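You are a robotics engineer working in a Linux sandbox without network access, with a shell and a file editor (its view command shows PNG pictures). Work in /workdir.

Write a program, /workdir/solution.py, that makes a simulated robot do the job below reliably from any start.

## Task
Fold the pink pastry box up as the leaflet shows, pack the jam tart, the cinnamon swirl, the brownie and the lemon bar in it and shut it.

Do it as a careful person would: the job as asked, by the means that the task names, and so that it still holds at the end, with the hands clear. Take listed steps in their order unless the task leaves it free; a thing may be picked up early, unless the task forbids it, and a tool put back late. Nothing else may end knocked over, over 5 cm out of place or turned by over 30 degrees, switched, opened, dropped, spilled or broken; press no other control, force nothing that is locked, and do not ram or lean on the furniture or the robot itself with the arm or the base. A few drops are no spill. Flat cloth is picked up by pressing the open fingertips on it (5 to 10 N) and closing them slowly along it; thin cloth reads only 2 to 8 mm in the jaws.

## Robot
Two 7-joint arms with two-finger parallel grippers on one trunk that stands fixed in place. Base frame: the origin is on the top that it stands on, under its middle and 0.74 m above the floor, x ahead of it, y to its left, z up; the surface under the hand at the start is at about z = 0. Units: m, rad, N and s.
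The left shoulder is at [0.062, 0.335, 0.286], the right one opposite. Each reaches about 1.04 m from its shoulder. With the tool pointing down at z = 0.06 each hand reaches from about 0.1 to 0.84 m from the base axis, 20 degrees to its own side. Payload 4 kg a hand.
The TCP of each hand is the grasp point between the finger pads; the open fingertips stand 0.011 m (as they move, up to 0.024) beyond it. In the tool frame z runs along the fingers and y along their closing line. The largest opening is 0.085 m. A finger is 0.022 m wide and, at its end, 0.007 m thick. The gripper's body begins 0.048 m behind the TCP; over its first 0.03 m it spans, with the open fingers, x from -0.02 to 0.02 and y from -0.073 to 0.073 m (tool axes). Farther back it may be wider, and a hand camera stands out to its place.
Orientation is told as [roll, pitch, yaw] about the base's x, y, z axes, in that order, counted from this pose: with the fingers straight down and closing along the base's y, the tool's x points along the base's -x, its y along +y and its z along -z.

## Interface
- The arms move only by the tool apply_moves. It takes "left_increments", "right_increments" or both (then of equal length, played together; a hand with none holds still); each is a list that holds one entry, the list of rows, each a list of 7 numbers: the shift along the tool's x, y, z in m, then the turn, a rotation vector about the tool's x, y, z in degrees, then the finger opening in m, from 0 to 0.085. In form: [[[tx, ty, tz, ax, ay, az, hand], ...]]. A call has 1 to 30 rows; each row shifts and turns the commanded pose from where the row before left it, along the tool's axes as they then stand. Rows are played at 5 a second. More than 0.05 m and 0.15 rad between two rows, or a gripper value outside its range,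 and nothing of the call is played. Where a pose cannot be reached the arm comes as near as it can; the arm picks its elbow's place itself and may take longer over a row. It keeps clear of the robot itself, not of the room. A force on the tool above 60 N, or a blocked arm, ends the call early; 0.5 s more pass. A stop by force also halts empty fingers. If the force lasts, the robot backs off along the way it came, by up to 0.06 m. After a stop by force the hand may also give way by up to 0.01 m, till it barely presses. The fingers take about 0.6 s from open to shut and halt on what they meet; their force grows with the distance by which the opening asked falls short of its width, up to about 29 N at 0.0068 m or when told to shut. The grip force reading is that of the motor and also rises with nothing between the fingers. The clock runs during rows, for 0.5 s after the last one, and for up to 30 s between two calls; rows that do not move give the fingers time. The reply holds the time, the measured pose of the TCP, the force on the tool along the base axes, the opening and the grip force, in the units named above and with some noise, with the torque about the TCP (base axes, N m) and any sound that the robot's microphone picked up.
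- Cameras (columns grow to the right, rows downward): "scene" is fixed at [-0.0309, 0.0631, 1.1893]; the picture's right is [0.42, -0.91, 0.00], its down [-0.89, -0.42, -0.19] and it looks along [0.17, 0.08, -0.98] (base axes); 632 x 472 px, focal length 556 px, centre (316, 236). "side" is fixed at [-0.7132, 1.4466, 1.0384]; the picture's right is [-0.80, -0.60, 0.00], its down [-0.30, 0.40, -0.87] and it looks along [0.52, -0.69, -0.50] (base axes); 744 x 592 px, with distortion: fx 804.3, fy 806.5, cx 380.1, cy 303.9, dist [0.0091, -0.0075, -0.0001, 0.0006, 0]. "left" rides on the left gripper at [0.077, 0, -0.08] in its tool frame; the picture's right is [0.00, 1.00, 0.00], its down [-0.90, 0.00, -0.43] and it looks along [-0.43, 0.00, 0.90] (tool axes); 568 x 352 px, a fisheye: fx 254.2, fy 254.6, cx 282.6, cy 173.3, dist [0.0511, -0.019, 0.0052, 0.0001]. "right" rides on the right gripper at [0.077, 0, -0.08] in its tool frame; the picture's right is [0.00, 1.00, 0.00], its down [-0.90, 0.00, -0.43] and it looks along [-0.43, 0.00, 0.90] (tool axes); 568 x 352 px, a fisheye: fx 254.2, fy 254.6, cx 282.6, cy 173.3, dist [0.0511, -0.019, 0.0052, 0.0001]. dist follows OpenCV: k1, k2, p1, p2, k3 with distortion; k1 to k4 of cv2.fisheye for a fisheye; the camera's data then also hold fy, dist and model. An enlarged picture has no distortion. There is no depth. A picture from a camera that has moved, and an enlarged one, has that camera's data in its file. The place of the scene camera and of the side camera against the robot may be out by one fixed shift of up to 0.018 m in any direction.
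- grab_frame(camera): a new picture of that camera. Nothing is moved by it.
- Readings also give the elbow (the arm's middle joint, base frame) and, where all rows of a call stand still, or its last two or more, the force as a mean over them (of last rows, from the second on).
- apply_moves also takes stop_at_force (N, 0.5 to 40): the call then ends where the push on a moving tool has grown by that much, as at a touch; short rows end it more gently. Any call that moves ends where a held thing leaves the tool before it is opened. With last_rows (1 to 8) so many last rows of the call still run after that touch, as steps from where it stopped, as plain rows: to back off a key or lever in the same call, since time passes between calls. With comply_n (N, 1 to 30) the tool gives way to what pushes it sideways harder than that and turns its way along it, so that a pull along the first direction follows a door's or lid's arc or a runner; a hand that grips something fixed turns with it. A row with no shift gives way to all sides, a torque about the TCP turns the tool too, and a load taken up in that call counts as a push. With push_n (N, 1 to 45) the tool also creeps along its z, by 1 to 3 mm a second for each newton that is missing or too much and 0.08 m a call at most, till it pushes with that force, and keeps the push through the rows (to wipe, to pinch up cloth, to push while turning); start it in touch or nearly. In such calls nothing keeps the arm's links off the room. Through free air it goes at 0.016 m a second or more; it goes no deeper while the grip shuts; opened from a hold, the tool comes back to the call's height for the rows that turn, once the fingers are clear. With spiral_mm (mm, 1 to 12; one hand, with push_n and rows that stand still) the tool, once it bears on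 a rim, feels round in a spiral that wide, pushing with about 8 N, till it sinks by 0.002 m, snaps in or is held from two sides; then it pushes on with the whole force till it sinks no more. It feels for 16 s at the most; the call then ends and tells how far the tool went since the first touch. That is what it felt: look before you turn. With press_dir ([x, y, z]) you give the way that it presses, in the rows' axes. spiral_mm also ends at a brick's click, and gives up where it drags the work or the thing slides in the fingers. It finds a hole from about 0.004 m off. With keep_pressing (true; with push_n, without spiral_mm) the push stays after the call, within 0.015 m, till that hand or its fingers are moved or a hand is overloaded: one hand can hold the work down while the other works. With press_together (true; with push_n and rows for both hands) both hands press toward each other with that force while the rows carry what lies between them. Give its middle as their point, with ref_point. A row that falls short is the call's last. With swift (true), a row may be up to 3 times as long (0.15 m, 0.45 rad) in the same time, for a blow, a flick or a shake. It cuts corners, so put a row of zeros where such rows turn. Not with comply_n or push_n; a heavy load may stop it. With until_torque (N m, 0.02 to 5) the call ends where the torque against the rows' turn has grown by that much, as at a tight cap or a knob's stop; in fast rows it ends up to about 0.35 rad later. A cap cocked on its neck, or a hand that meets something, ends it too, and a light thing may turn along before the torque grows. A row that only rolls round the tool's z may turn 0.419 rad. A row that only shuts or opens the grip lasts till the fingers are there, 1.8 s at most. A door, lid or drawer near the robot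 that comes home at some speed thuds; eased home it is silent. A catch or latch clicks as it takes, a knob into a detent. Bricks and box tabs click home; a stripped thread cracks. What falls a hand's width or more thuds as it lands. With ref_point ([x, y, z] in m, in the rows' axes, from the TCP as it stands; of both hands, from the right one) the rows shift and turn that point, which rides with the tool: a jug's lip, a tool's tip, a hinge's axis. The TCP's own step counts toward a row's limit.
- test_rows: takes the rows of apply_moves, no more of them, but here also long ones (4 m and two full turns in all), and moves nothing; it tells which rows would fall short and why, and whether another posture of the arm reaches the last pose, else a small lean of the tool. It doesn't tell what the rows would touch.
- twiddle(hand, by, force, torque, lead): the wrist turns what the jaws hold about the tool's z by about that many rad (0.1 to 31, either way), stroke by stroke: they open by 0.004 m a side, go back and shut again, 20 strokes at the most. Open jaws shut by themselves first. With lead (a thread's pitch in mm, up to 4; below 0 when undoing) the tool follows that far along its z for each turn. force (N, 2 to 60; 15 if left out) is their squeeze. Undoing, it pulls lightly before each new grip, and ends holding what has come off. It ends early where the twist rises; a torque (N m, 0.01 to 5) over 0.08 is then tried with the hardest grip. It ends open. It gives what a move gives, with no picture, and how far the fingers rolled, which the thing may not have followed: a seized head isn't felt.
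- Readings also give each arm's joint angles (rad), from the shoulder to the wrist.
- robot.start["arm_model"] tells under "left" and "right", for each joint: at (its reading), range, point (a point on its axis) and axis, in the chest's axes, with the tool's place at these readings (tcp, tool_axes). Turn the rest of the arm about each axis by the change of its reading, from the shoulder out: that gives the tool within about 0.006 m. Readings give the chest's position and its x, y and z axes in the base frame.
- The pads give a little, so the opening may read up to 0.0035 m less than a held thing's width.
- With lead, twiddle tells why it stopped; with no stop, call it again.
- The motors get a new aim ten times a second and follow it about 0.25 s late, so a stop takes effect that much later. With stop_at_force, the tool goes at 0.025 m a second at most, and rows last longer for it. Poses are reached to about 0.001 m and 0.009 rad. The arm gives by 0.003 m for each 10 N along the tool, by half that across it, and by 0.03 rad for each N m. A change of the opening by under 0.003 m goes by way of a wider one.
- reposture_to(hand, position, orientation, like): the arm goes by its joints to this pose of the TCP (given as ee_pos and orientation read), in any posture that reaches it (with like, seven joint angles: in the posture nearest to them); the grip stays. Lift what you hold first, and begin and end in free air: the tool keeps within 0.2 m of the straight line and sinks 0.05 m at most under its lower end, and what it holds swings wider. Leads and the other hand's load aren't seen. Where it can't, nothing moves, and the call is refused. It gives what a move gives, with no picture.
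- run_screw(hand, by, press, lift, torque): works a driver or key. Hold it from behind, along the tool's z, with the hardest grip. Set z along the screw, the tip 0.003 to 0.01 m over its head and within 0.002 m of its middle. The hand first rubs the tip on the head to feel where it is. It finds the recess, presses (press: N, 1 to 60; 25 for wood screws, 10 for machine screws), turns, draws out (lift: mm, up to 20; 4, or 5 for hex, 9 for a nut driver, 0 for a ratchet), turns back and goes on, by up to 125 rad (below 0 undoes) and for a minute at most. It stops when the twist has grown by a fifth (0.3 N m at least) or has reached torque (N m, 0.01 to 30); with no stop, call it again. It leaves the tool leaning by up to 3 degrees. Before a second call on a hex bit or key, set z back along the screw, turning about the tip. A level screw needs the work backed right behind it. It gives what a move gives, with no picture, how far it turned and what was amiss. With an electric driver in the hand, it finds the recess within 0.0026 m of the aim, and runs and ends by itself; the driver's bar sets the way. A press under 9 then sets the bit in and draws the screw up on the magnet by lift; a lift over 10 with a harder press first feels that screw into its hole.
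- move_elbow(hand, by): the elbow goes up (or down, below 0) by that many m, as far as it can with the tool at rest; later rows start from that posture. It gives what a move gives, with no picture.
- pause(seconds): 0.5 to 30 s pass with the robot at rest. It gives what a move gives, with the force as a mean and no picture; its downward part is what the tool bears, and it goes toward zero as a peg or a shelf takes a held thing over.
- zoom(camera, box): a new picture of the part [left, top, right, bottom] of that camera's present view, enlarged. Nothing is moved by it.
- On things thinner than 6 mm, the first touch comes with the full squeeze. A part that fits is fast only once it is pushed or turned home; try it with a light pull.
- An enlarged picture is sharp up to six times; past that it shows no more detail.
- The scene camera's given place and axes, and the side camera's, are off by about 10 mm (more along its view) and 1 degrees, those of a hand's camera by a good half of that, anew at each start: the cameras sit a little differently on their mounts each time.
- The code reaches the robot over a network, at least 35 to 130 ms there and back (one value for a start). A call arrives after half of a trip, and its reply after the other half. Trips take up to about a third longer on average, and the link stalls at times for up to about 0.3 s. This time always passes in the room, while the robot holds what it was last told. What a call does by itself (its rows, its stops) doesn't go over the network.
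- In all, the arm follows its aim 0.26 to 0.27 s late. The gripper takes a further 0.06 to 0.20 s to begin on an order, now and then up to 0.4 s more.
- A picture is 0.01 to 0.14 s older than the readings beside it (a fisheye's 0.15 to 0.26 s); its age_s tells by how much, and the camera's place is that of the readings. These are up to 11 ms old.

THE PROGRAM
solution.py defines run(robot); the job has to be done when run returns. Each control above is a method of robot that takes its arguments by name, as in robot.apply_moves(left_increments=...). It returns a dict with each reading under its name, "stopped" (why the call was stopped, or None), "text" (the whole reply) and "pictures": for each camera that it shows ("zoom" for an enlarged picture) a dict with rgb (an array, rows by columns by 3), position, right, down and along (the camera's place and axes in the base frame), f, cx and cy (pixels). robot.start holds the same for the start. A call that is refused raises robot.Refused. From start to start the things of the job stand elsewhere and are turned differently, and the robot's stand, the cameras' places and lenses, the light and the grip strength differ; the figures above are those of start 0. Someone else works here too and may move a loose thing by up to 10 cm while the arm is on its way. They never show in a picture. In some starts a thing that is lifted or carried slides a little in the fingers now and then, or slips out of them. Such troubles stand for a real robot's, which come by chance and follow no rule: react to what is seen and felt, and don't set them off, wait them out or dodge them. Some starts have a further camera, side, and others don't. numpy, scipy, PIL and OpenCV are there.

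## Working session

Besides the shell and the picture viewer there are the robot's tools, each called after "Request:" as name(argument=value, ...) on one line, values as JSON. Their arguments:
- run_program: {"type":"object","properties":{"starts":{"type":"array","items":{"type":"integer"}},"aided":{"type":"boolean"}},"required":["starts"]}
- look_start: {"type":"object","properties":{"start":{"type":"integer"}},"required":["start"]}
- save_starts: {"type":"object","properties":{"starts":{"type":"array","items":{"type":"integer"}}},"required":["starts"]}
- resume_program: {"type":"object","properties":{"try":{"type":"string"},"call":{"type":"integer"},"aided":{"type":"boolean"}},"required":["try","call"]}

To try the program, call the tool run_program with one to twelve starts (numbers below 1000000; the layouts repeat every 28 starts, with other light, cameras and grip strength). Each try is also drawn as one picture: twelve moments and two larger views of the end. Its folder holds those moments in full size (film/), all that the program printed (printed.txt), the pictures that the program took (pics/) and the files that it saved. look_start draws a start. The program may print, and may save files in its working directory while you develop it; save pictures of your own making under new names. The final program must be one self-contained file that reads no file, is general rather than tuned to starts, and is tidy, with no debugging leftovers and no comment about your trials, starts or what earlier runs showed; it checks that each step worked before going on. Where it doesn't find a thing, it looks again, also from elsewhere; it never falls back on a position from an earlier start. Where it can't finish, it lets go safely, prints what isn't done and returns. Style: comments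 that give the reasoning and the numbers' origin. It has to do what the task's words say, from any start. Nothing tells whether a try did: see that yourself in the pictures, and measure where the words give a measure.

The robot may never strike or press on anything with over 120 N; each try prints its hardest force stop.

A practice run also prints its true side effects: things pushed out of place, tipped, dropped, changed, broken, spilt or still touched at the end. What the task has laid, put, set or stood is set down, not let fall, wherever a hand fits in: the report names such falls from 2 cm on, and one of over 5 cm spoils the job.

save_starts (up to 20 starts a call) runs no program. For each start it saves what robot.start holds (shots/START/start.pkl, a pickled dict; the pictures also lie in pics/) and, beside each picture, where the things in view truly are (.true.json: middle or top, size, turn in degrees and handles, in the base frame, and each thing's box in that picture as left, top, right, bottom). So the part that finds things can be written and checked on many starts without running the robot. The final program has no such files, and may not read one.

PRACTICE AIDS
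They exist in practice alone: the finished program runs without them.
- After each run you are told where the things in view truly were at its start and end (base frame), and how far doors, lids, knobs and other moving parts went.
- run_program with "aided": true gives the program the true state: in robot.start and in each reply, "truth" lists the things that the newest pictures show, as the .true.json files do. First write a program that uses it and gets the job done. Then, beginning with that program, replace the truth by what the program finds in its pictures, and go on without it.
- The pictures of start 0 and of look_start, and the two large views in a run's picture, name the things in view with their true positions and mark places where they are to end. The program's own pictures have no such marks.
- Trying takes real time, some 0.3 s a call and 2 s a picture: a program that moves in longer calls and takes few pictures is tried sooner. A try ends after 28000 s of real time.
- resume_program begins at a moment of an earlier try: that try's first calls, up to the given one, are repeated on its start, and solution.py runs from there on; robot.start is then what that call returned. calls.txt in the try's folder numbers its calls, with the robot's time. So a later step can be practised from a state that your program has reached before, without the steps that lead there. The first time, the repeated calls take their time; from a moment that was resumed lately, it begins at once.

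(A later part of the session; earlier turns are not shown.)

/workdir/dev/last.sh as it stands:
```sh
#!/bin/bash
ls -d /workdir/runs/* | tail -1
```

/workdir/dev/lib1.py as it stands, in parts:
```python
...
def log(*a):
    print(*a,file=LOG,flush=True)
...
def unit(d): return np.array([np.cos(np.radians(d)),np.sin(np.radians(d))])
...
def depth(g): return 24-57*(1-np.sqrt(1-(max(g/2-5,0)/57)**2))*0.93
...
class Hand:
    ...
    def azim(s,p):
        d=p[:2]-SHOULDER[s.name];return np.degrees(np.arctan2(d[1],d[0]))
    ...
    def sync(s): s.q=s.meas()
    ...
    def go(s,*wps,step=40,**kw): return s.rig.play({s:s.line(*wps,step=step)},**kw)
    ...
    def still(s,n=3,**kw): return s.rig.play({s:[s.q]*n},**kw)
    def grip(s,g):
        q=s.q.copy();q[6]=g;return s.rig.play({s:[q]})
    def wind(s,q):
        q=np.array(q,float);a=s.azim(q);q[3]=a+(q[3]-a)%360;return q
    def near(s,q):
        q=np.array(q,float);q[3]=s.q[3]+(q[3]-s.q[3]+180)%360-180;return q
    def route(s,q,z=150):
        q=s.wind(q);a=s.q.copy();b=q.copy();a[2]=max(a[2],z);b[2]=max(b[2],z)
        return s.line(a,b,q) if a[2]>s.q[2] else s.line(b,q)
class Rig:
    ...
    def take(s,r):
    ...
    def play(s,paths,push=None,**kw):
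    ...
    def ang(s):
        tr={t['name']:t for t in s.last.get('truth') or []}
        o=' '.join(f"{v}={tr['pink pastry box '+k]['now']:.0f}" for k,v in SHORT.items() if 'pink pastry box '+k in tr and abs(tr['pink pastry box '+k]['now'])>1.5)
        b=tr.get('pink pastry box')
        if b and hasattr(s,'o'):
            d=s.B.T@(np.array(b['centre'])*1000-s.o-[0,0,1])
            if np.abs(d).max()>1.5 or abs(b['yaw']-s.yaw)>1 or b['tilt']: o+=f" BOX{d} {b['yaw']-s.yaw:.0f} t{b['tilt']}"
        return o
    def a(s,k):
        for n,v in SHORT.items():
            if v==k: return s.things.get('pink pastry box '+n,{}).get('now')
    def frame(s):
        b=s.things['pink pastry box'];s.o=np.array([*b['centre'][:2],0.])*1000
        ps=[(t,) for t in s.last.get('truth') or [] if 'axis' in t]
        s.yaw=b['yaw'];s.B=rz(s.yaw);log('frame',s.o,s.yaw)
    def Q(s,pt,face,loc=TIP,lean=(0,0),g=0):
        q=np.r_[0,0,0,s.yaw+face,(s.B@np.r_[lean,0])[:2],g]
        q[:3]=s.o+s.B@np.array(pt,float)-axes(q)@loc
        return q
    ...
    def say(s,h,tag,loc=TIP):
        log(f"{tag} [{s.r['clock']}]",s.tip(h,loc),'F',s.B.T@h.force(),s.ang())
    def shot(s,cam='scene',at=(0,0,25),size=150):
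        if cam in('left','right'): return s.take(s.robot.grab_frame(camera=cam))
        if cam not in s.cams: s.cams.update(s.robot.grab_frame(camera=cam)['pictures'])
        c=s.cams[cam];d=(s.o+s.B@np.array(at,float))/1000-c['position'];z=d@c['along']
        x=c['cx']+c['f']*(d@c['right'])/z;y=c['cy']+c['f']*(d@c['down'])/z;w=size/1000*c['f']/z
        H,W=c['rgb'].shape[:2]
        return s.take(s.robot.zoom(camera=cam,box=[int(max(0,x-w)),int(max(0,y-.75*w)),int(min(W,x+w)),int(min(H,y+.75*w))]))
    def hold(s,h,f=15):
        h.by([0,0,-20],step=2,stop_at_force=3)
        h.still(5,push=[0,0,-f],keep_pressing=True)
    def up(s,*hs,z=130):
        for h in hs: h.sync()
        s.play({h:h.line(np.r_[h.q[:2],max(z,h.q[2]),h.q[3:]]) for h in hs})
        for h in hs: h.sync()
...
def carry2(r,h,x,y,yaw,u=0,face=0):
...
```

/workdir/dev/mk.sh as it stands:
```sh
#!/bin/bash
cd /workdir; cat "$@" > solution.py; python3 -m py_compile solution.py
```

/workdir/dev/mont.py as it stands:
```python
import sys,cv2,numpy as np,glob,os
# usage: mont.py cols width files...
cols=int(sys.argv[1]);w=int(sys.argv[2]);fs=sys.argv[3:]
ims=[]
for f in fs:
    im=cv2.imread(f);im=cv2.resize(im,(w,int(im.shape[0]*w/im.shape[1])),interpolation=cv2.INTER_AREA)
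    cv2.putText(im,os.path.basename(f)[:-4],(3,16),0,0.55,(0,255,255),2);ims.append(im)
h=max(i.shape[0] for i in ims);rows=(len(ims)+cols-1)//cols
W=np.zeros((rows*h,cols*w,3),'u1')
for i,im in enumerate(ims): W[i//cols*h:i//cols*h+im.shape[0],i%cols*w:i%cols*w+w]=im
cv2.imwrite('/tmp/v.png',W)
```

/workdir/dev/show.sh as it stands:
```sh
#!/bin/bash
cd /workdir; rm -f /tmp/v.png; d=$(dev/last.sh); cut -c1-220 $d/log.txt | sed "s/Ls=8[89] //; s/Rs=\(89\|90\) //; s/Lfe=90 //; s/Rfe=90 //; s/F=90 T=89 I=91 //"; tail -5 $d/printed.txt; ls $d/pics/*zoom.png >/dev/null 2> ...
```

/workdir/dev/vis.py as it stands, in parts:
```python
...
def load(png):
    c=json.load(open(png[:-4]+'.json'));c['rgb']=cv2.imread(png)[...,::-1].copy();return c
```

```bash
cd /workdir; dev/show.sh 2 700 2
```

```text
frame [243.  69.   0.] -95.0
T=89 Lbe=87 Rbe=84 B=14 Lw=89 Rw=90 Fl=40 [331.4 297.7 330.5 270.2  -0.1  -0.2   0. ] [405.2   2.  123.6  84.6  -0.1   0.2   0. ]
frame [243.  69.   0.] -95.0
fold [646.2] [ -1.5 233.6  32.4] F [-0.4  1.5 -0.3] I=91 Lbe=87 Rbe=84 B=13 Lw=89 Rw=90 Fl=117 BOX[-0.2  2.  15. ] 0 t13
rel [653.1] [ -0.7 268.4  33.6] F [-0.1  0.1  0.2] I=91 Lbe=87 Rbe=84 B=13 Lw=89 Rw=90 Fl=68 BOX[-0.2  2.  15. ] 0 t13
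flap [654.3] [ -0.8 279.6 109.2] F [ 0.1  0.2 -0.4] T=89 Lbe=87 Rbe=84 B=14 Lw=89 Rw=90 Fl=68
frame [243.  69.   0.] -95.0
in [664.1] [ -0.2 248.7   9.5] F [0.4 7.5 0.7] Lbe=87 Lid=-2 Rw=90 Fl=93
16 10 [665.7] [  0.6 241.8  43.1] F [ 0.6 12.5  2.6] Lbe=87 Lid=-2 Rw=90 Fl=89 BOX[ 0.2 -2.   0. ] 0 t0
20 18 [667.2] [  0.3 229.9  74.9] F [ 1.3 15.2  7.1] Lbe=87 Lid=-2 Rw=90 Fl=89 BOX[ 0.3 -3.   0. ] 0 t0
28 24 [669.0] [ -1.9 192.3 101.5] F [-1.2  0.9  0.5] Lbe=87 Rbe=84 Lid=46 Fl=68 BOX[ -1.1 -10.1   0. ] 0 t0
40 28 [670.8] [ -0.6 155.  129.4] F [0.9 1.6 1.9] Lbe=87 Rbe=84 Lid=58 Fl=68 BOX[ -1.1 -10.1   0. ] 0 t0
55 28 [672.7] [ -1.2 110.6 146.3] F [-1.   0.6  1.4] Lbe=87 Rbe=84 Lid=68 Fl=68 BOX[ -1.1 -10.1   0. ] 0 t0
70 18 [674.0] [ -1.3  82.7 142.1] F [1.  0.4 1.2] Lbe=87 Rbe=84 Lid=84 Fl=68 BOX[ -1.1 -10.1   0. ] 0 t0
rel [680.5] [ -1.2 218.3 103.8] F [ 0.4 -0.9  0.1] Lbe=87 Rbe=84 Lid=42 Fl=68 BOX[ -1.1 -10.1   0. ] 0 t0
frame [233.  71.   0.] -95.0
brownie 0.0402 11.5
[-45.1 -12.   11. ] -15.0 0
lemon bar 0.0329 7.7
[ 14.4 -15.8  11. ] 165.0 0
cinnamon swirl 0.0499 9.7
[-25.   32.9  11. ] 94.0 0
jam tart 0.05 6.9
[32.6 29.  11. ] -2.0 0
frame [233.  71.   0.] -95.0
grip [765.7] [  0.3 -64.5  44.7] F [-0.1 -0.   0.1] F=90 T=89 I=92 Lbe=87 Rbe=84 B=5 Lid=42
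0.0066
frame [290.  38.   0.] -115.0
SHUT 772.2
H [784.6] [  0.1 -62.1  56.3] F [ 2.3 -0.4 10.9] F=90 T=88 I=91 Lbe=87 Rbe=84 B=6 Lw=89
(185, 110) [789.9] [  0.6 186.6 110.7] F [-0.5 -0.4  1.2] F=90 T=88 I=91 Lid=58 Lw=89 Rw=90 Fl=68
(150, 125) [791.4] [  0.5 150.7 126.4] F [-0.2  0.7  1. ] F=90 T=88 I=91 Lid=74 Lw=89 Rw=90 Fl=68
(110, 135, 5) [793.8] [ -0.3 111.2 136. ] F [1.1 0.1 1.6] F=90 T=88 I=91 Lid=85 Lw=89 Rw=90 Fl=68
(75, 140, 10) [795.3] [  0.3  80.9 146.1] F [-0.9  7.8  5.6] F=90 T=88 I=91 Lid=87 Lw=89 Rw=90 Fl=68 BOX[-0.9 -0.4  3. ] 0 t2
15 [797.5] [  0.6  45.9 144.1] F [-1.   1.4  2.7] F=90 T=88 I=91 Lid=85 Lw=111 Rw=106 Fl=68 BOX[-1.4 -1.8  0. ] 0 t0
30 [799.3] [  1.2  23.  134.6] F [0.1 0.4 0.6] F=90 T=88 I=91 Lid=90 Lw=128 Rw=122 Fl=68 BOX[-1.4 -1.8  0. ] 0 t0
38 [800.6] [  0.5  13.3 127.7] F [-0.6  0.1  0.9] F=90 T=88 I=91 Lid=95 Lw=134 Rw=126 Fl=68 BOX[-1.4 -1.8  0. ] 0 t0
H off [801.8] [  0.6  13.1 127.7] F [-0.1 -0.   0.6] F=90 T=88 I=91 Lbe=122 Rbe=132 Lid=95 Lw=134 Rw=126 Fl=68 BOX[-1.4 -1.8  0. ] 0 t0
45 [802.9] [  1.1   6.  120. ] F [0.7 0.6 0.7] F=90 T=88 I=91 Lbe=122 Rbe=132 Lid=100 Lw=138 Rw=131 Fl=68 BOX[-1.4 -1.8  0. ] 0 t0
52 [804.1] [  0.5   2.8 108.8] F [0.1 0.4 0.9] F=90 T=88 I=91 Lbe=122 Rbe=132 Lid=109 Lw=145 Rw=137 Fl=68 BOX[-1.4 -1.8  0. ] 0 t0
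58 [805.7] [ 0.8  9.1 94.4] F [ 0.6 -0.6  3.6] F=90 T=88 I=91 Lbe=122 Rbe=132 Lid=123 Lw=156 Rw=147 Fl=68 BOX[-1.4 -1.8  0. ] 0 t0
62 [807.4] [ 0.2 24.5 81.6] F [-0.1 -0.4  3.3] F=90 T=88 I=91 Lbe=123 Rbe=141 Lid=126 Lw=159 Rw=142 Fl=68 BOX[-1.4 -1.8  0. ] 0 t0
push [809.5] [ -0.8 -85.2  66.7] F [-0.6 -0.3  0.3] F=90 T=88 I=91 Lbe=123 Rbe=141 Lid=126 Lw=159 Rw=142 Fl=68 BOX[-1.4 -1.8  0. ] 0 t0
push [811.1] [ -0.6 -74.7  62. ] F [-0.7  0.7 -0.7] F=90 T=88 I=91 Lbe=123 Rbe=141 Lid=126 Lw=159 Rw=142 Fl=68 BOX[-1.4 -1.8  0. ] 0 t0
push [812.4] [ -0.1 -66.   59.2] F [-0.6 -0.2  0.4] F=90 T=88 I=91 Lbe=123 Rbe=142 Lid=126 Lw=159 Rw=142 Fl=68 BOX[-1.4 -1.8  0. ] 0 t0
push [813.6] [  0.4 -57.4  58.6] F [ 0.3 -0.2  0.2] F=90 T=88 I=91 Lbe=123 Rbe=142 Lid=126 Lw=159 Rw=142 Fl=68 BOX[-1.4 -1.8  0. ] 0 t0
66 [814.5] [ 0.4 23.7 79.4] F [0.2 0.3 4.2] F=90 T=88 I=91 Lbe=123 Rbe=142 Lid=127 Lw=162 Rw=144 Fl=68 BOX[-1.4 -1.8  0. ] 0 t0
70 [815.5] [ 0.3 23.5 78.8] F [-1.4  1.1 13.5] F=90 T=88 I=91 Lbe=123 Rbe=142 Lid=127 Lw=162 Rw=144 Fl=68 BOX[-1.4 -1.8  0. ] 0 t0
74 [816.5] [ 0.4 23.6 78.7] F [-1.2  1.3 16.5] F=90 T=88 I=91 Lbe=123 Rbe=142 Lid=127 Lw=162 Rw=144 Fl=68 BOX[-1.4 -1.8  0. ] 0 t0
78 [817.5] [ 0.5 23.6 78.4] F [-2.   1.3 22.2] F=90 T=88 I=92 Lbe=124 Rbe=142 Lid=127 Lw=161 Rw=144 Fl=68 BOX[-1.4 -1.8  0. ] 0 t0
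82 [818.4] [ 0.6 24.2 77.7] F [-3.5  2.3 27.5] F=90 T=88 I=92 Lbe=124 Rbe=143 Lid=127 Lw=161 Rw=144 Fl=68 BOX[-1.4 -1.8  0. ] 0 t0
H off [819.6] [ 0.9 24.3 77.6] F [-2.   2.1 29.2] F=90 T=88 I=92 Lbe=125 Rbe=143 B=21 Lid=127 Lw=161 Rw=144 Fl=68
shut [822.4] [ 1.4 10.1 63.4] F [-1.1  1.8  1.9] T=87 Lbe=172 Rbe=172 B=35 Lid=127 Lw=129 Rw=129 Fl=68 BOX[-1.  -4.9  0. ] 0 t0
up [828.0] [ -1.3  20.4 134.5] F [-0.2  0.4  0.4] F=90 T=87 I=93 Lbe=145 Rbe=166 Lid=95 Lw=105 Rw=94 Fl=68 BOX[-1.  -4.9  0. ] 0 t0
up [836.6] [ -1.4  20.3 134.3] F [0.1 0.1 0.3] F=90 T=87 I=93 Lbe=145 Rbe=166 Lid=95 Lw=105 Rw=94 Fl=68 BOX[-1.  -4.9  0. ] 0 t0
380 840.7 s grab_frame
381 840.8 s zoom
```

View /tmp/v.png

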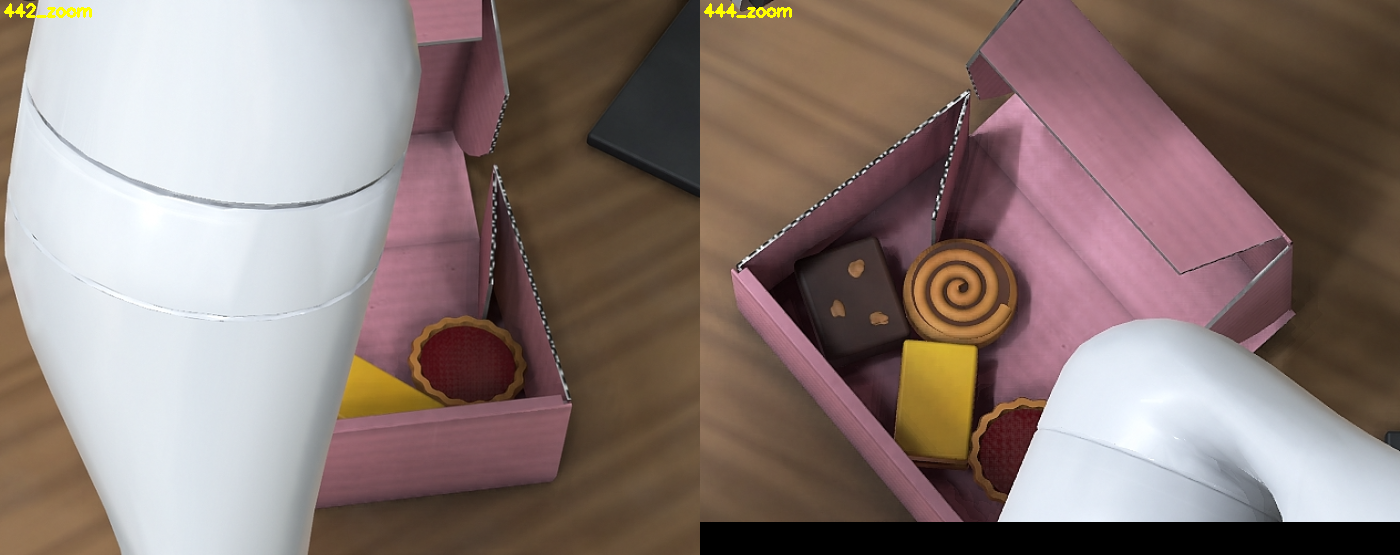

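```bash
cd /workdir; awk '$2>652 && $2<658' runs/029_start4/calls.txt; cat > dev/e17.py <<'E'
def run(robot):
    r=Rig(robot);r.frame();L,R=r.L,r.R
    log(r.ang(),L.q,R.q)
    R.go(R.wind([400,-520,250,90,0,0,0]));W=L
    for n,w,(u,v,a) in(('brownie',40,(-43,-12,75)),('lemon bar',34,(15,-15,75)),('cinnamon swirl',50,(-25,34,10)),('jam tart',51,(34,29,133))):
        t=r.things[n];c=np.array(t['centre'])*1000
        dst=W.wind(r.Q((u,v,10.5),a+90,(0,0,depth(w)),g=w-4))
        if not 60<(dst[3]-W.azim(dst))%360<300: dst=W.wind(r.Q((u,v,10.5),a-90,(0,0,depth(w)),g=w-4))
        q=W.wind([c[0],c[1],16.8+depth(w),68+90 if w>45 else t['yaw'],0,0,w+22])
        if not 60<(q[3]-W.azim(q))%360<300: q[3]+=180;q=W.wind(q)
        b=q.copy();b[2]=75;r.play({W:W.route(b,z=160)});W.sync();W.go(q,step=15)
        W.grip(w-4);W.still(3);log(n,r.r['left_gripper_width'],r.r['left_gripper_force'])
        b=W.q.copy();b[2]=110;W.go(b)
        b=dst.copy();b[2]=110;W.go(b);b[2]=dst[2]+30;W.go(b);W.sync();W.q[6]=w-4
        b[2]=dst[2]+3;W.go(b,step=10);b[2]=dst[2]-2;W.go(b,step=2,stop_at_force=2)
        W.grip(w+5);r.up(W,z=110)
        t=r.things[n];log(r.B.T@(np.array(t['centre'])*1000-r.o),t['yaw']-r.yaw,t['tilt'])
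    r.frame();carry2(r,L,270,20,-130,face=0)
    H,W=R,L
    L.go(L.wind([400,150,230,170,0,0,0]))
    log('SHUT',r.r['clock'])
    shut(r,H,W)
def shut(r,H,W):
    robot=r.robot
    P=lambda v,z,l=-12:H.near(r.Q((0,v,z),90,LE,lean=(0,l)))
    r.play({H:H.route(P(-62,75))});H.sync();H.go(P(-62,62));r.hold(H,12);r.say(H,'H',LE)
    T=lambda v,z,l=0:W.near(r.Q((0,v,z),-90,LE,lean=(0,l)))
    A=lambda L,rad:T(*(np.array([67,55.5])+unit(90+L)*rad+unit(L)*.85),14)
    r.play({W:W.route(T(268,120,10),z=180)});W.sync();W.go(T(268,12,12));W.go(T(244,12,15),step=5);r.say(W,'in',LE)
    for B,Ld,s,l in[(16,4,38,15),(24,6,32,15),(35,8,26,15),(48,10,22,15),(62,10,24,15),(76,10,30,15),(88,10,37,14)]:
        e=np.array([67,0])+unit(B)*54+unit(B+Ld)*127-unit(90-l)*s
        W.go(T(*e,l),step=8);r.say(W,f'{B} {Ld}',LE)
    if r.a('B')<75: return
    for L in(15,30,38): W.go(A(L,90),step=4);r.say(W,f'{L}',LE)
    H.sync();H.go(P(-64,62),P(-105,66));r.say(W,'H off',LE)
    for L,rad in((45,90),(52,85),(58,70),(62,50)): W.go(A(L,rad),step=4);r.say(W,f'{L}',LE)
    H.sync()
    for v,z in((-85,66),(-75,62),(-65,59),(-57,58)): H.go(P(v,z),step=3);r.say(H,'push',LE)
    for L in(66,70,74,78,82): W.go(A(L,50),step=2);r.say(W,f'{L}',LE)
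    H.go(P(-75,62),P(-120,90));r.say(W,'H off',LE)
    W.go(A(86,60),step=3);W.go(A(95,60),step=2,stop_at_force=8);r.say(W,'shut',LE)
    r.take(robot.pause(seconds=4));r.up(W,z=160);r.say(W,'up');r.take(robot.pause(seconds=8));r.say(W,'up')
    W.go(W.q+[0,120,100,0,0,0,0]);H.go(H.q+[0,-200,100,0,0,0,0])
    r.shot('side',(0,0,50),150);r.shot('scene',(0,0,50),150)
E
dev/mk.sh dev/lib1.py dev/e17.py; python3 - <<'E'
import sys; sys.path.insert(0,'dev')
import json,glob
for f in glob.glob('shots/4/pics/*.true.json'):
    for t in json.load(open(f))['things']:
        if 'pastry' not in t['name']: print(t['name'],t['centre'],t['size'],t['yaw'])
E
```

```text
272 653.1 s apply_moves
273 654.3 s apply_moves
274 656.6 s apply_moves
275 657.4 s apply_moves
jam tart [0.215, -0.234, 0.017] [0.051, 0.051, 0.018] -68.0
cinnamon swirl [0.25, -0.31, 0.017] [0.05, 0.05, 0.018] -28.0
brownie [0.302, -0.2, 0.017] [0.05, 0.04, 0.018] -60.0
lemon bar [0.336, -0.276, 0.017] [0.054, 0.034, 0.018] -148.0
serving slate [0.275, -0.254, 0.004] [0.17, 0.19, 0.008] -68.0
jam tart [0.215, -0.234, 0.017] [0.051, 0.051, 0.018] -68.0
cinnamon swirl [0.25, -0.31, 0.017] [0.05, 0.05, 0.018] -28.0
brownie [0.302, -0.2, 0.017] [0.05, 0.04, 0.018] -60.0
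lemon bar [0.336, -0.276, 0.017] [0.054, 0.034, 0.018] -148.0
serving slate [0.275, -0.254, 0.004] [0.17, 0.19, 0.008] -68.0
jam tart [0.215, -0.234, 0.017] [0.051, 0.051, 0.018] -68.0
cinnamon swirl [0.25, -0.31, 0.017] [0.05, 0.05, 0.018] -28.0
brownie [0.302, -0.2, 0.017] [0.05, 0.04, 0.018] -60.0
lemon bar [0.336, -0.276, 0.017] [0.054, 0.034, 0.018] -148.0
serving slate [0.275, -0.254, 0.004] [0.17, 0.19, 0.008] -68.0
jam tart [0.215, -0.234, 0.017] [0.051, 0.051, 0.018] -68.0
cinnamon swirl [0.25, -0.31, 0.017] [0.05, 0.05, 0.018] -28.0
brownie [0.302, -0.2, 0.017] [0.05, 0.04, 0.018] -60.0
lemon bar [0.336, -0.276, 0.017] [0.054, 0.034, 0.018] -148.0
serving slate [0.275, -0.254, 0.004] [0.17, 0.19, 0.008] -68.0
```

```bash
cd /workdir; tail -5 solution.py; ls runs | tail -2
```

```text
    H.go(P(-75,62),P(-120,90));r.say(W,'H off',LE)
    W.go(A(86,60),step=3);W.go(A(95,60),step=2,stop_at_force=8);r.say(W,'shut',LE)
    r.take(robot.pause(seconds=4));r.up(W,z=160);r.say(W,'up');r.take(robot.pause(seconds=8));r.say(W,'up')
    W.go(W.q+[0,120,100,0,0,0,0]);H.go(H.q+[0,-200,100,0,0,0,0])
    r.shot('side',(0,0,50),150);r.shot('scene',(0,0,50),150)
028_start4
029_start4
```

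Request:
resume_program(try="029_start4", call=273, aided=true)

```text
start 4: the program ran to its end; ended at 765 s after 67 calls; force stops 0; side effects: pastry box roll is still touched; picture: runs/030_start4/film.png
truly, at the start (base frame, m): pink pastry box middle [0.197, 0.054, 0.001], turned -91.0 degrees; jam tart middle [0.215, -0.234, 0.017], turned -68.0 degrees; pink pastry box inside top [0.198, 0.054, 0.002], turned -91.0 degrees; cinnamon swirl middle [0.25, -0.31, 0.017], turned -28.0 degrees; brownie middle [0.302, -0.2, 0.017], turned -60.0 degrees; lemon bar middle [0.336, -0.276, 0.017], turned -148.0 degrees; pink pastry box right lid wing middle [0.384, -0.047, 0.001], turned to 0.0 degrees (shut 90.0, open 0.0); pink pastry box right back ear middle [0.289, -0.055, 0.001], turned to 0.0 degrees (shut 90.0, open 0.0); pink pastry box lid middle [0.382, 0.051, 0.001], turned to 0.0 degrees (shut 90.0, open 0.0); pink pastry box back wall middle [0.291, 0.053, 0.001], turned to -0.0 degrees (shut 90.0, open 0.0); pink pastry box lid flap middle [0.468, 0.05, 0.001], turned to 0.0 degrees (shut 90.0, open 0.0); pink pastry box right side middle [0.196, -0.054, 0.001], turned to -0.0 degrees (shut 90.0, open 0.0); pink pastry box left lid wing middle [0.386, 0.15, 0.001], turned to 0.0 degrees (shut 90.0, open 0.0); serving slate middle [0.275, -0.254, 0.004], turned -68.0 degrees; pink pastry box left back ear middle [0.292, 0.16, 0.001], turned to 0.0 degrees (shut 90.0, open 0.0); pink pastry box right front ear middle [0.102, -0.053, 0.001], turned to -0.0 degrees (shut 90.0, open 0.0)
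truly, at the end (base frame, m): pink pastry box middle [0.27, 0.018, 0.001], turned -130.0 degrees; jam tart middle [0.271, -0.026, 0.011], turned -133.0 degrees; pink pastry box inside top [0.271, 0.017, 0.002], turned -130.0 degrees; cinnamon swirl middle [0.313, 0.013, 0.011], turned -36.0 degrees; brownie middle [0.29, 0.058, 0.011], turned -145.0 degrees; lemon bar middle [0.247, 0.015, 0.011], turned 35.0 degrees; pink pastry box wall top middle [0.221, 0.06, 0.055], turned to 88.6 degrees (shut 90.0, open 0.0); pink pastry box front wall middle [0.219, 0.061, 0.028], turned to 89.5 degrees (shut 90.0, open 0.0); pink pastry box inner wall middle [0.223, 0.058, 0.029], turned to 90.6 degrees (shut 90.0, open 0.0); pink pastry box lid flap middle [0.459, -0.141, 0.065], turned to 67.9 degrees (shut 90.0, open 0.0); pink pastry box left lid wing middle [0.458, -0.039, 0.049], turned to 89.1 degrees (shut 90.0, open 0.0); pink pastry box left side middle [0.323, 0.08, 0.028], turned to 89.2 degrees (shut 90.0, open 0.0); pink pastry box right side middle [0.218, -0.044, 0.028], turned to 89.2 degrees (shut 90.0, open 0.0); pink pastry box lid middle [0.409, -0.099, 0.028], turned to -0.8 degrees (shut 90.0, open 0.0); pink pastry box right lid wing middle [0.358, -0.158, 0.049], turned to 89.4 degrees (shut 90.0, open 0.0); pink pastry box left back ear middle [0.355, 0.015, 0.028], turned to 87.1 degrees (shut 90.0, open 0.0)
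truly, parts that move: pink pastry box right lid wing turns from 90 (shut) to 0 (open) degrees: 0 at the start, 0 to 89.6 on the way, 89.4 at the end; pink pastry box right back ear turns from 90 (shut) to 0 (open) degrees: 0 at the start, 0 to 84.5 on the way, 84.4 at the end; pink pastry box lid turns from 90 (shut) to 0 (open) degrees: 0 at the start, -0.8 to 0.1 on the way, -0.8 at the end; pink pastry box back wall turns from 90 (shut) to 0 (open) degrees: -0 at the start, -0 to 14.5 on the way, 13.9 at the end; pink pastry box lid flap turns from 90 (shut) to 0 (open) degrees: 0 at the start, 0 to 117.4 on the way, 67.9 at the end; pink pastry box right side turns from 90 (shut) to 0 (open) degrees: -0 at the start, -0 to 89.3 on the way, 89.2 at the end; pink pastry box left lid wing turns from 90 (shut) to 0 (open) degrees: 0 at the start, 0 to 89.3 on the way, 89.1 at the end; pink pastry box left back ear turns from 90 (shut) to 0 (open) degrees: 0 at the start, 0 to 87.2 on the way, 87.1 at the end
```

```bash
cd /workdir; dev/show.sh 2 700 30
```

```text
frame [243.  69.   0.] -95.0
T=89 Lbe=87 Rbe=84 B=14 Lw=89 Rw=90 Fl=68 [377.2  59.4 124.   -4.8 -14.    1.4   0. ] [521.4  45.9 132.9 175.    0.4  -0.3   0. ]
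brownie 0.0401 11.4
[-44.2 -10.9  11. ] -15.0 0
lemon bar 0.0329 8.1
[ 17.6 -17.5  11. ] 165.0 0
cinnamon swirl 0.0496 9.2
[-24.1  34.   11. ] 94.0 0
jam tart 0.0504 6.2
[32.7 28.  11. ] -3.0 0
frame [242.  70.   0.] -95.0
grip [735.0] [ -0.4 -64.8  44.6] F [ 0.2 -0.1  0.1] Lbe=87 Rbe=84 B=14
0.0065
frame [270.  18.   0.] -130.0
SHUT 741.7
H [753.1] [ -1.  -62.4  56.2] F [ 2.6  0.8 11.2] Lbe=87 Rbe=84 B=14
   TXT left hand out of reach, approached as far as the arm can: row 7 (row 7: the arm would meet the other arm; short by 0.013 m and 0.017 rad)
   TXT left hand out of reach, approached as far as the arm can: row 2 (row 2: the arm would meet the other arm; short by 0.035 m and 0.035 rad)
   TXT left hand out of reach, approached as far as the arm can: row 1 (row 1: the arm would meet the other arm; short by 0.005 m and 0.0 rad)
in [758.8] [-38.  212.9 139.3] F [ 0.3  0.4 -0.1] Lbe=87 Lw=89 Fl=68
   TXT left hand out of reach, approached as far as the arm can: row 1 (row 1: the arm would meet the other arm; short by 0.008 m and 0.017 rad)
16 4 [759.6] [-37.9 212.8 139.3] F [ 0.5  0.4 -0.6] Lbe=87 Lw=89 Fl=68
   TXT left hand out of reach, approached as far as the arm can: row 1 (row 1: the arm would meet the other arm; short by 0.008 m and 0.017 rad)
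24 6 [760.4] [-38.  212.9 139.2] F [-0.3 -0.1  0.2] Lbe=87 Lw=89 Fl=68
   TXT left hand out of reach, approached as far as the arm can: row 1 (row 1: the arm would meet the other arm; short by 0.008 m and 0.017 rad)
35 8 [761.1] [-38.  212.9 139.2] F [-0.5  0.1  0.5] Lbe=87 Lw=89 Fl=68
   TXT left hand out of reach, approached as far as the arm can: row 3 (row 3: the arm would meet the other arm; short by 0.008 m and 0.017 rad)
48 10 [762.3] [-31.1 202.8 135.7] F [0.5 0.7 0.2] Lw=89 Rw=89 Fl=68
   TXT left hand out of reach, approached as far as the arm can: row 1 (row 1: the arm would meet the other arm; short by 0.008 m and 0.017 rad)
62 10 [763.1] [-31.  203.  136.1] F [-0.5  0.3  0.6] Lw=89 Rw=89 Fl=68
   TXT left hand out of reach, approached as far as the arm can: row 2 (row 2: the arm would meet the other arm; short by 0.008 m and 0.0 rad)
76 10 [764.0] [-29.2 194.7 137.3] F [-0.5 -0.9  0.3] Lw=89 Rw=89 Fl=68
   TXT left hand out of reach, approached as far as the arm can: row 1 (row 1: the arm would meet the other arm; short by 0.008 m and 0.0 rad)
88 10 [764.8] [-29.4 194.7 136.9] F [-0.8 -0.3 -0.4] Lw=89 Rw=89 Fl=68
311 719.2 s apply_moves
312 720.1 s apply_moves
313 722.3 s apply_moves
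314 723.4 s apply_moves
315 724.5 s apply_moves
316 725.9 s apply_moves
317 726.8 s apply_moves
318 727.8 s apply_moves
319 732.9 s apply_moves
320 733.8 s apply_moves
321 735.0 s apply_moves
322 737.2 s apply_moves
323 738.3 s apply_moves
324 739.5 s apply_moves
325 741.7 s apply_moves
326 748.2 s apply_moves
327 749.2 s apply_moves
328 750.0 s apply_moves
329 751.6 s apply_moves
330 753.1 s apply_moves
331 756.6 s apply_moves
332 758.1 s apply_moves
333 758.8 s apply_moves
334 759.6 s apply_moves
335 760.4 s apply_moves
336 761.1 s apply_moves
337 762.3 s apply_moves
338 763.1 s apply_moves
339 764.0 s apply_moves
340 764.8 s apply_moves
```

```bash
cd /workdir; python3 - <<'E'
s=open('dev/e17.py').read()
i=s.index('def shut')
open('dev/e18.py','w').write('''def run(robot):
    r=Rig(robot);r.frame();L,R=r.L,r.R
    log(r.ang(),L.q,R.q)
    shut(r,L,R)
'''+s[i:])
E
dev/mk.sh dev/lib1.py dev/e18.py
```

```text
(no output)
```

Request:
resume_program(try="030_start4", call=324, aided=true)

```text
start 4: the program ran to its end; ended at 815 s after 44 calls; force stops 0; side effects: none; picture: runs/031_start4/film.png
truly, at the start (base frame, m): pink pastry box middle [0.197, 0.054, 0.001], turned -91.0 degrees; jam tart middle [0.215, -0.234, 0.017], turned -68.0 degrees; pink pastry box inside top [0.198, 0.054, 0.002], turned -91.0 degrees; cinnamon swirl middle [0.25, -0.31, 0.017], turned -28.0 degrees; brownie middle [0.302, -0.2, 0.017], turned -60.0 degrees; lemon bar middle [0.336, -0.276, 0.017], turned -148.0 degrees; pink pastry box right lid wing middle [0.384, -0.047, 0.001], turned to 0.0 degrees (shut 90.0, open 0.0); pink pastry box right back ear middle [0.289, -0.055, 0.001], turned to 0.0 degrees (shut 90.0, open 0.0); pink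 pastry box lid middle [0.382, 0.051, 0.001], turned to 0.0 degrees (shut 90.0, open 0.0); pink pastry box back wall middle [0.291, 0.053, 0.001], turned to -0.0 degrees (shut 90.0, open 0.0); pink pastry box lid flap middle [0.468, 0.05, 0.001], turned to 0.0 degrees (shut 90.0, open 0.0); pink pastry box right side middle [0.196, -0.054, 0.001], turned to -0.0 degrees (shut 90.0, open 0.0); pink pastry box left lid wing middle [0.386, 0.15, 0.001], turned to 0.0 degrees (shut 90.0, open 0.0); serving slate middle [0.275, -0.254, 0.004], turned -68.0 degrees; pink pastry box left back ear middle [0.292, 0.16, 0.001], turned to 0.0 degrees (shut 90.0, open 0.0); pink pastry box right front ear middle [0.102, -0.053, 0.001], turned to -0.0 degrees (shut 90.0, open 0.0)
truly, at the end (base frame, m): pink pastry box middle [0.269, 0.019, 0.001], turned -130.0 degrees; pink pastry box inside top [0.27, 0.018, 0.002], turned -130.0 degrees; pink pastry box right lid wing middle [0.221, -0.042, 0.034], turned to 89.4 degrees (shut 90.0, open 0.0); pink pastry box right side middle [0.216, -0.043, 0.028], turned to 89.4 degrees (shut 90.0, open 0.0); pink pastry box right back ear middle [0.285, -0.063, 0.028], turned to 89.5 degrees (shut 90.0, open 0.0); pink pastry box lid middle [0.273, 0.015, 0.055], turned to 92.4 degrees (shut 90.0, open 0.0); pink pastry box wall top middle [0.219, 0.061, 0.055], turned to 88.6 degrees (shut 90.0, open 0.0); pink pastry box left lid wing middle [0.321, 0.077, 0.034], turned to 89.0 degrees (shut 90.0, open 0.0); pink pastry box left side middle [0.321, 0.081, 0.028], turned to 89.4 degrees (shut 90.0, open 0.0); pink pastry box back wall middle [0.321, -0.025, 0.028], turned to 87.8 degrees (shut 90.0, open 0.0); pink pastry box lid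 flap middle [0.224, 0.057, 0.032], turned to 87.4 degrees (shut 90.0, open 0.0); pink pastry box inner wall middle [0.221, 0.059, 0.029], turned to 90.6 degrees (shut 90.0, open 0.0); pink pastry box front wall middle [0.217, 0.062, 0.028], turned to 89.5 degrees (shut 90.0, open 0.0); pink pastry box left back ear middle [0.352, 0.017, 0.028], turned to 89.5 degrees (shut 90.0, open 0.0); serving slate middle [0.275, -0.254, 0.004], turned -68.0 degrees; pastry box leaflet middle [0.501, 0.483, 0.133], turned -87.0 degrees
truly, parts that move: pink pastry box right lid wing turns from 90 (shut) to 0 (open) degrees: 0 at the start, 0 to 89.5 on the way, 89.4 at the end; pink pastry box right back ear turns from 90 (shut) to 0 (open) degrees: 0 at the start, 0 to 90.1 on the way, 89.5 at the end; pink pastry box lid turns from 90 (shut) to 0 (open) degrees: 0 at the start, -0.7 to 92.5 on the way, 92.4 at the end; pink pastry box back wall turns from 90 (shut) to 0 (open) degrees: -0 at the start, -0 to 90.5 on the way, 87.8 at the end; pink pastry box lid flap turns from 90 (shut) to 0 (open) degrees: 0 at the start, 0 to 106.9 on the way, 87.4 at the end; pink pastry box right side turns from 90 (shut) to 0 (open) degrees: -0 at the start, -0 to 89.4 on the way, 89.4 at the end; pink pastry box left lid wing turns from 90 (shut) to 0 (open) degrees: 0 at the start, 0 to 89.3 on the way, 89 at the end; pink pastry box left back ear turns from 90 (shut) to 0 (open) degrees: 0 at the start, 0 to 90.1 on the way, 89.5 at the end
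```

```bash
cd /workdir; dev/show.sh 2 700 2
```

```text
frame [270.  18.   0.] -130.0
F=90 T=89 Lbe=87 Rbe=84 B=14 Lw=89 Rw=89 [221.3  59.7 131.  229.9   0.2   0.2  40.3] [ 399.8 -520.9  249.    89.8    0.4   -0.     0. ]
H [751.7] [  0.2 -61.3  56.3] F [ 0.1 -1.4 11.2] F=90 T=89 Lbe=87 Rbe=84 B=14 Lw=89 Rw=89
in [758.9] [ -0.2 244.2  12.3] F [-1.1 -0.   0.5] F=90 T=89 Lbe=87 Rbe=84 Lw=89 Rw=89 Fl=68
16 4 [760.1] [ -1.1 230.7  23.3] F [0.1 4.5 2. ] F=90 T=89 Lbe=87 B=18 Lw=89 Rw=89 Fl=81
24 6 [761.8] [ -1.1 217.1  55.4] F [ 1.3  0.5 -0.3] F=90 T=89 Lbe=87 B=28 Lw=89 Rw=89 Fl=68
35 8 [763.6] [ -0.8 197.   92.9] F [-0.4  0.  -0.3] F=90 T=89 Lbe=87 B=40 Lid=2 Lw=89 Rw=89 Fl=68
48 10 [765.4] [ -0.4 163.8 126.5] F [-0.4 -0.   0. ] F=90 T=89 Lbe=87 B=53 Lid=4 Lw=89 Rw=89 Fl=68
62 10 [767.1] [ -1.5 124.6 145.5] F [0.1 0.6 0.2] F=90 T=89 Lbe=88 B=65 Lid=6 Lw=89 Rw=89 Fl=68
76 10 [768.9] [ -0.8  80.8 151. ] F [0.2 0.1 0.4] F=90 T=89 Lbe=89 B=81 Lid=7 Lw=89 Rw=89 Fl=68
88 10 [770.6] [ -1.4  42.3 144.4] F [0.4 1.  0.1] F=90 T=89 Lbe=90 B=90 Lid=16 Lw=89 Rw=89 Fl=68
15 [771.5] [ -0.6  44.  143.5] F [-1.1  1.9 -0.1] F=90 T=89 Lbe=90 B=90 Lid=15 Lw=89 Rw=89 Fl=68
30 [774.1] [ -1.3  22.1 133.9] F [-0.8  0.9  0. ] F=90 T=89 Lbe=90 B=90 Lid=30 Lw=89 Rw=89 Fl=68
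38 [775.6] [ -1.3  11.7 127.8] F [-0.5  0.6 -0.2] F=90 T=89 Lbe=90 B=90 Lid=38 Lw=89 Rw=89 Fl=68
   TXT left hand out of reach, approached as far as the arm can: row 3 (row 3: joint 4, 7 at its end (1 is at the shoulder); short by 0.015 m and 0.0 rad)
H off [777.0] [ -1.2  11.6 127.8] F [ 0.  -0.4  0.2] F=90 T=89 Lbe=90 Rbe=90 B=90 Lid=38 Lw=89 Rw=89 Fl=68
45 [778.2] [ -1.8   3.8 120.8] F [-0.4  0.6  0.2] F=90 T=89 Lbe=90 Rbe=90 B=90 Lid=44 Lw=89 Rw=89 Fl=68
52 [780.1] [ -1.    1.  109.4] F [-0.4 -0.1  0.6] F=90 T=89 Lbe=90 Rbe=90 B=90 Lid=50 Lw=89 Rw=89 Fl=68
58 [781.7] [-1.1  8.7 93.7] F [ 0.7 -0.2  1.1] F=90 T=89 Lbe=90 Rbe=90 B=90 Lid=56 Lw=89 Rw=89 Fl=68
62 [783.5] [-0.9 24.1 79.8] F [0.3 1.3 0.8] F=90 T=89 Lbe=90 Rbe=90 B=90 Lid=60 Lw=89 Rw=89 Fl=68
push [784.6] [  0.7 -86.3  66.2] F [-0.3 -0.5  0. ] F=90 T=89 Lbe=90 Rbe=90 B=90 Lid=60 Lw=89 Rw=89 Fl=68
push [786.0] [  0.1 -74.8  62.5] F [0.1 0.5 0.9] F=90 T=89 Lbe=90 Rbe=90 B=90 Lid=59 Lw=89 Rw=89 Fl=70
push [787.4] [  0.2 -65.7  59.9] F [-1.2 -1.5  0.5] F=90 T=89 Lbe=90 Rbe=90 B=90 Lid=58 Lw=89 Rw=89 Fl=84
push [788.5] [ -0.6 -57.5  58. ] F [-0.1 -0.8  0.2] F=90 T=89 Lbe=90 Rbe=90 B=90 Lid=58 Lw=89 Rw=89 Fl=98
66 [789.5] [-1.5 22.7 78.1] F [-0.4  1.6  2.9] F=90 T=89 Lbe=90 Rbe=90 B=90 Lid=62 Lw=89 Rw=89 Fl=103
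70 [790.4] [-1.3 20.9 74.8] F [-0.4  2.5  1.9] F=90 T=89 Lbe=90 Rbe=90 B=90 Lid=66 Lw=89 Rw=89 Fl=107
74 [791.4] [-1.3 19.2 71.5] F [0.6 0.7 2.2] F=90 T=89 Lbe=90 Rbe=90 B=90 Lid=71 Lw=89 Rw=89 Fl=106
78 [792.4] [-1.7 18.7 68.1] F [-0.3  0.   2.1] F=90 T=89 Lbe=90 Rbe=90 B=90 Lid=75 Lw=89 Rw=89 Fl=106
82 [793.4] [-1.7 18.2 66.3] F [0.5 0.8 6.9] F=90 T=89 Lbe=90 Rbe=90 B=90 Lid=78 Lw=89 Rw=89 Fl=107
   TXT left hand out of reach, approached as far as the arm can: row 3 (row 3: joint 4, 7 at its end (1 is at the shoulder); short by 0.018 m and 0.0 rad)
H off [795.0] [-1.1 17.4 64.1] F [-1.2  0.4  1.3] F=90 T=89 Lbe=90 Rbe=90 B=90 Lid=83 Lw=89 Rw=89 Fl=96
shut [797.8] [-1.1  6.6 59.2] F [-0.1 -0.5  1.9] F=90 T=89 Lbe=90 Rbe=90 B=90 Lid=92 Lw=89 Rw=89 Fl=88
up [803.5] [ -3.   18.8 136.4] F [ 0.5 -0.6  0.2] F=90 T=89 Lbe=90 Rbe=90 B=88 Lid=92 Lw=89 Rw=89 Fl=87
up [812.0] [ -2.9  19.1 135.7] F [-0.  -0.1 -0. ] F=90 T=89 Lbe=90 Rbe=90 B=88 Lid=92 Lw=89 Rw=89 Fl=87
367 815.4 s grab_frame
368 815.4 s zoom
```

View /tmp/v.png

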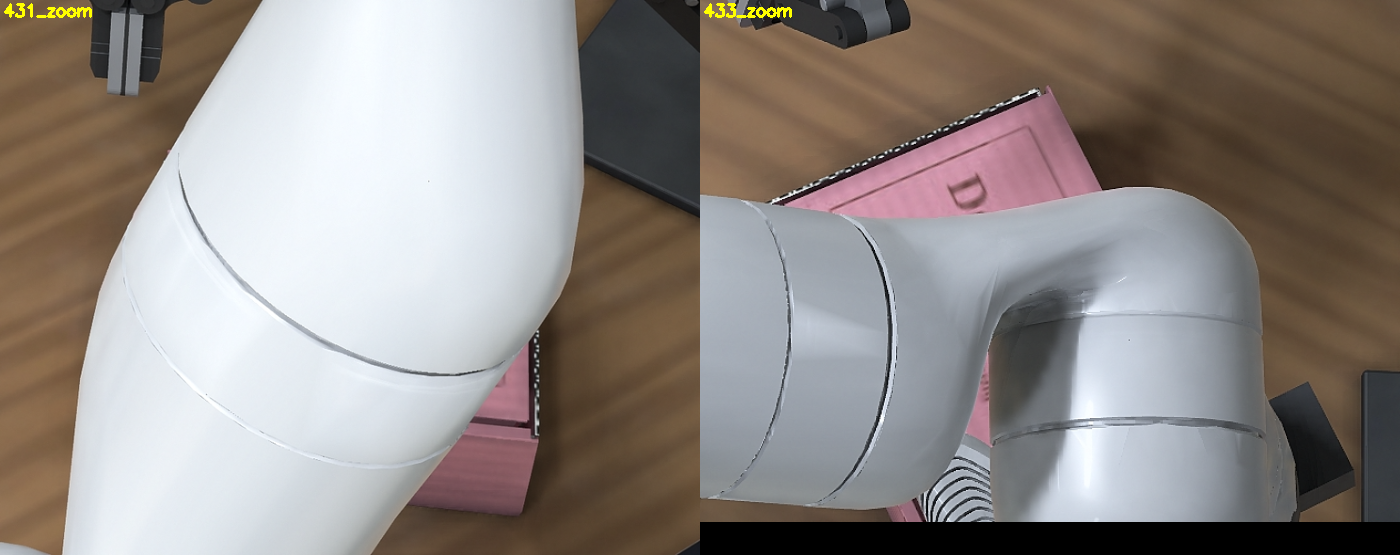

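Request:
save_starts(starts=[28,29,32,34,56,60,1004,1008])

```text
shots/28: start.pkl, pics/000_scene.true.json, pics/000_right.true.json, pics/000_left.true.json, pics/000_side.true.json
shots/29: start.pkl, pics/000_scene.true.json, pics/000_right.true.json, pics/000_left.true.json, pics/000_side.true.json
shots/32: start.pkl, pics/000_scene.true.json, pics/000_right.true.json, pics/000_left.true.json, pics/000_side.true.json
shots/34: start.pkl, pics/000_scene.true.json, pics/000_right.true.json, pics/000_left.true.json, pics/000_side.true.json
shots/56: start.pkl, pics/000_scene.true.json, pics/000_right.true.json, pics/000_left.true.json, pics/000_side.true.json
shots/60: start.pkl, pics/000_scene.true.json, pics/000_right.true.json, pics/000_left.true.json, pics/000_side.true.json
shots/1004: start.pkl, pics/000_scene.true.json, pics/000_right.true.json, pics/000_left.true.json, pics/000_side.true.json
shots/1008: start.pkl, pics/000_scene.true.json, pics/000_right.true.json, pics/000_left.true.json, pics/000_side.true.json
```

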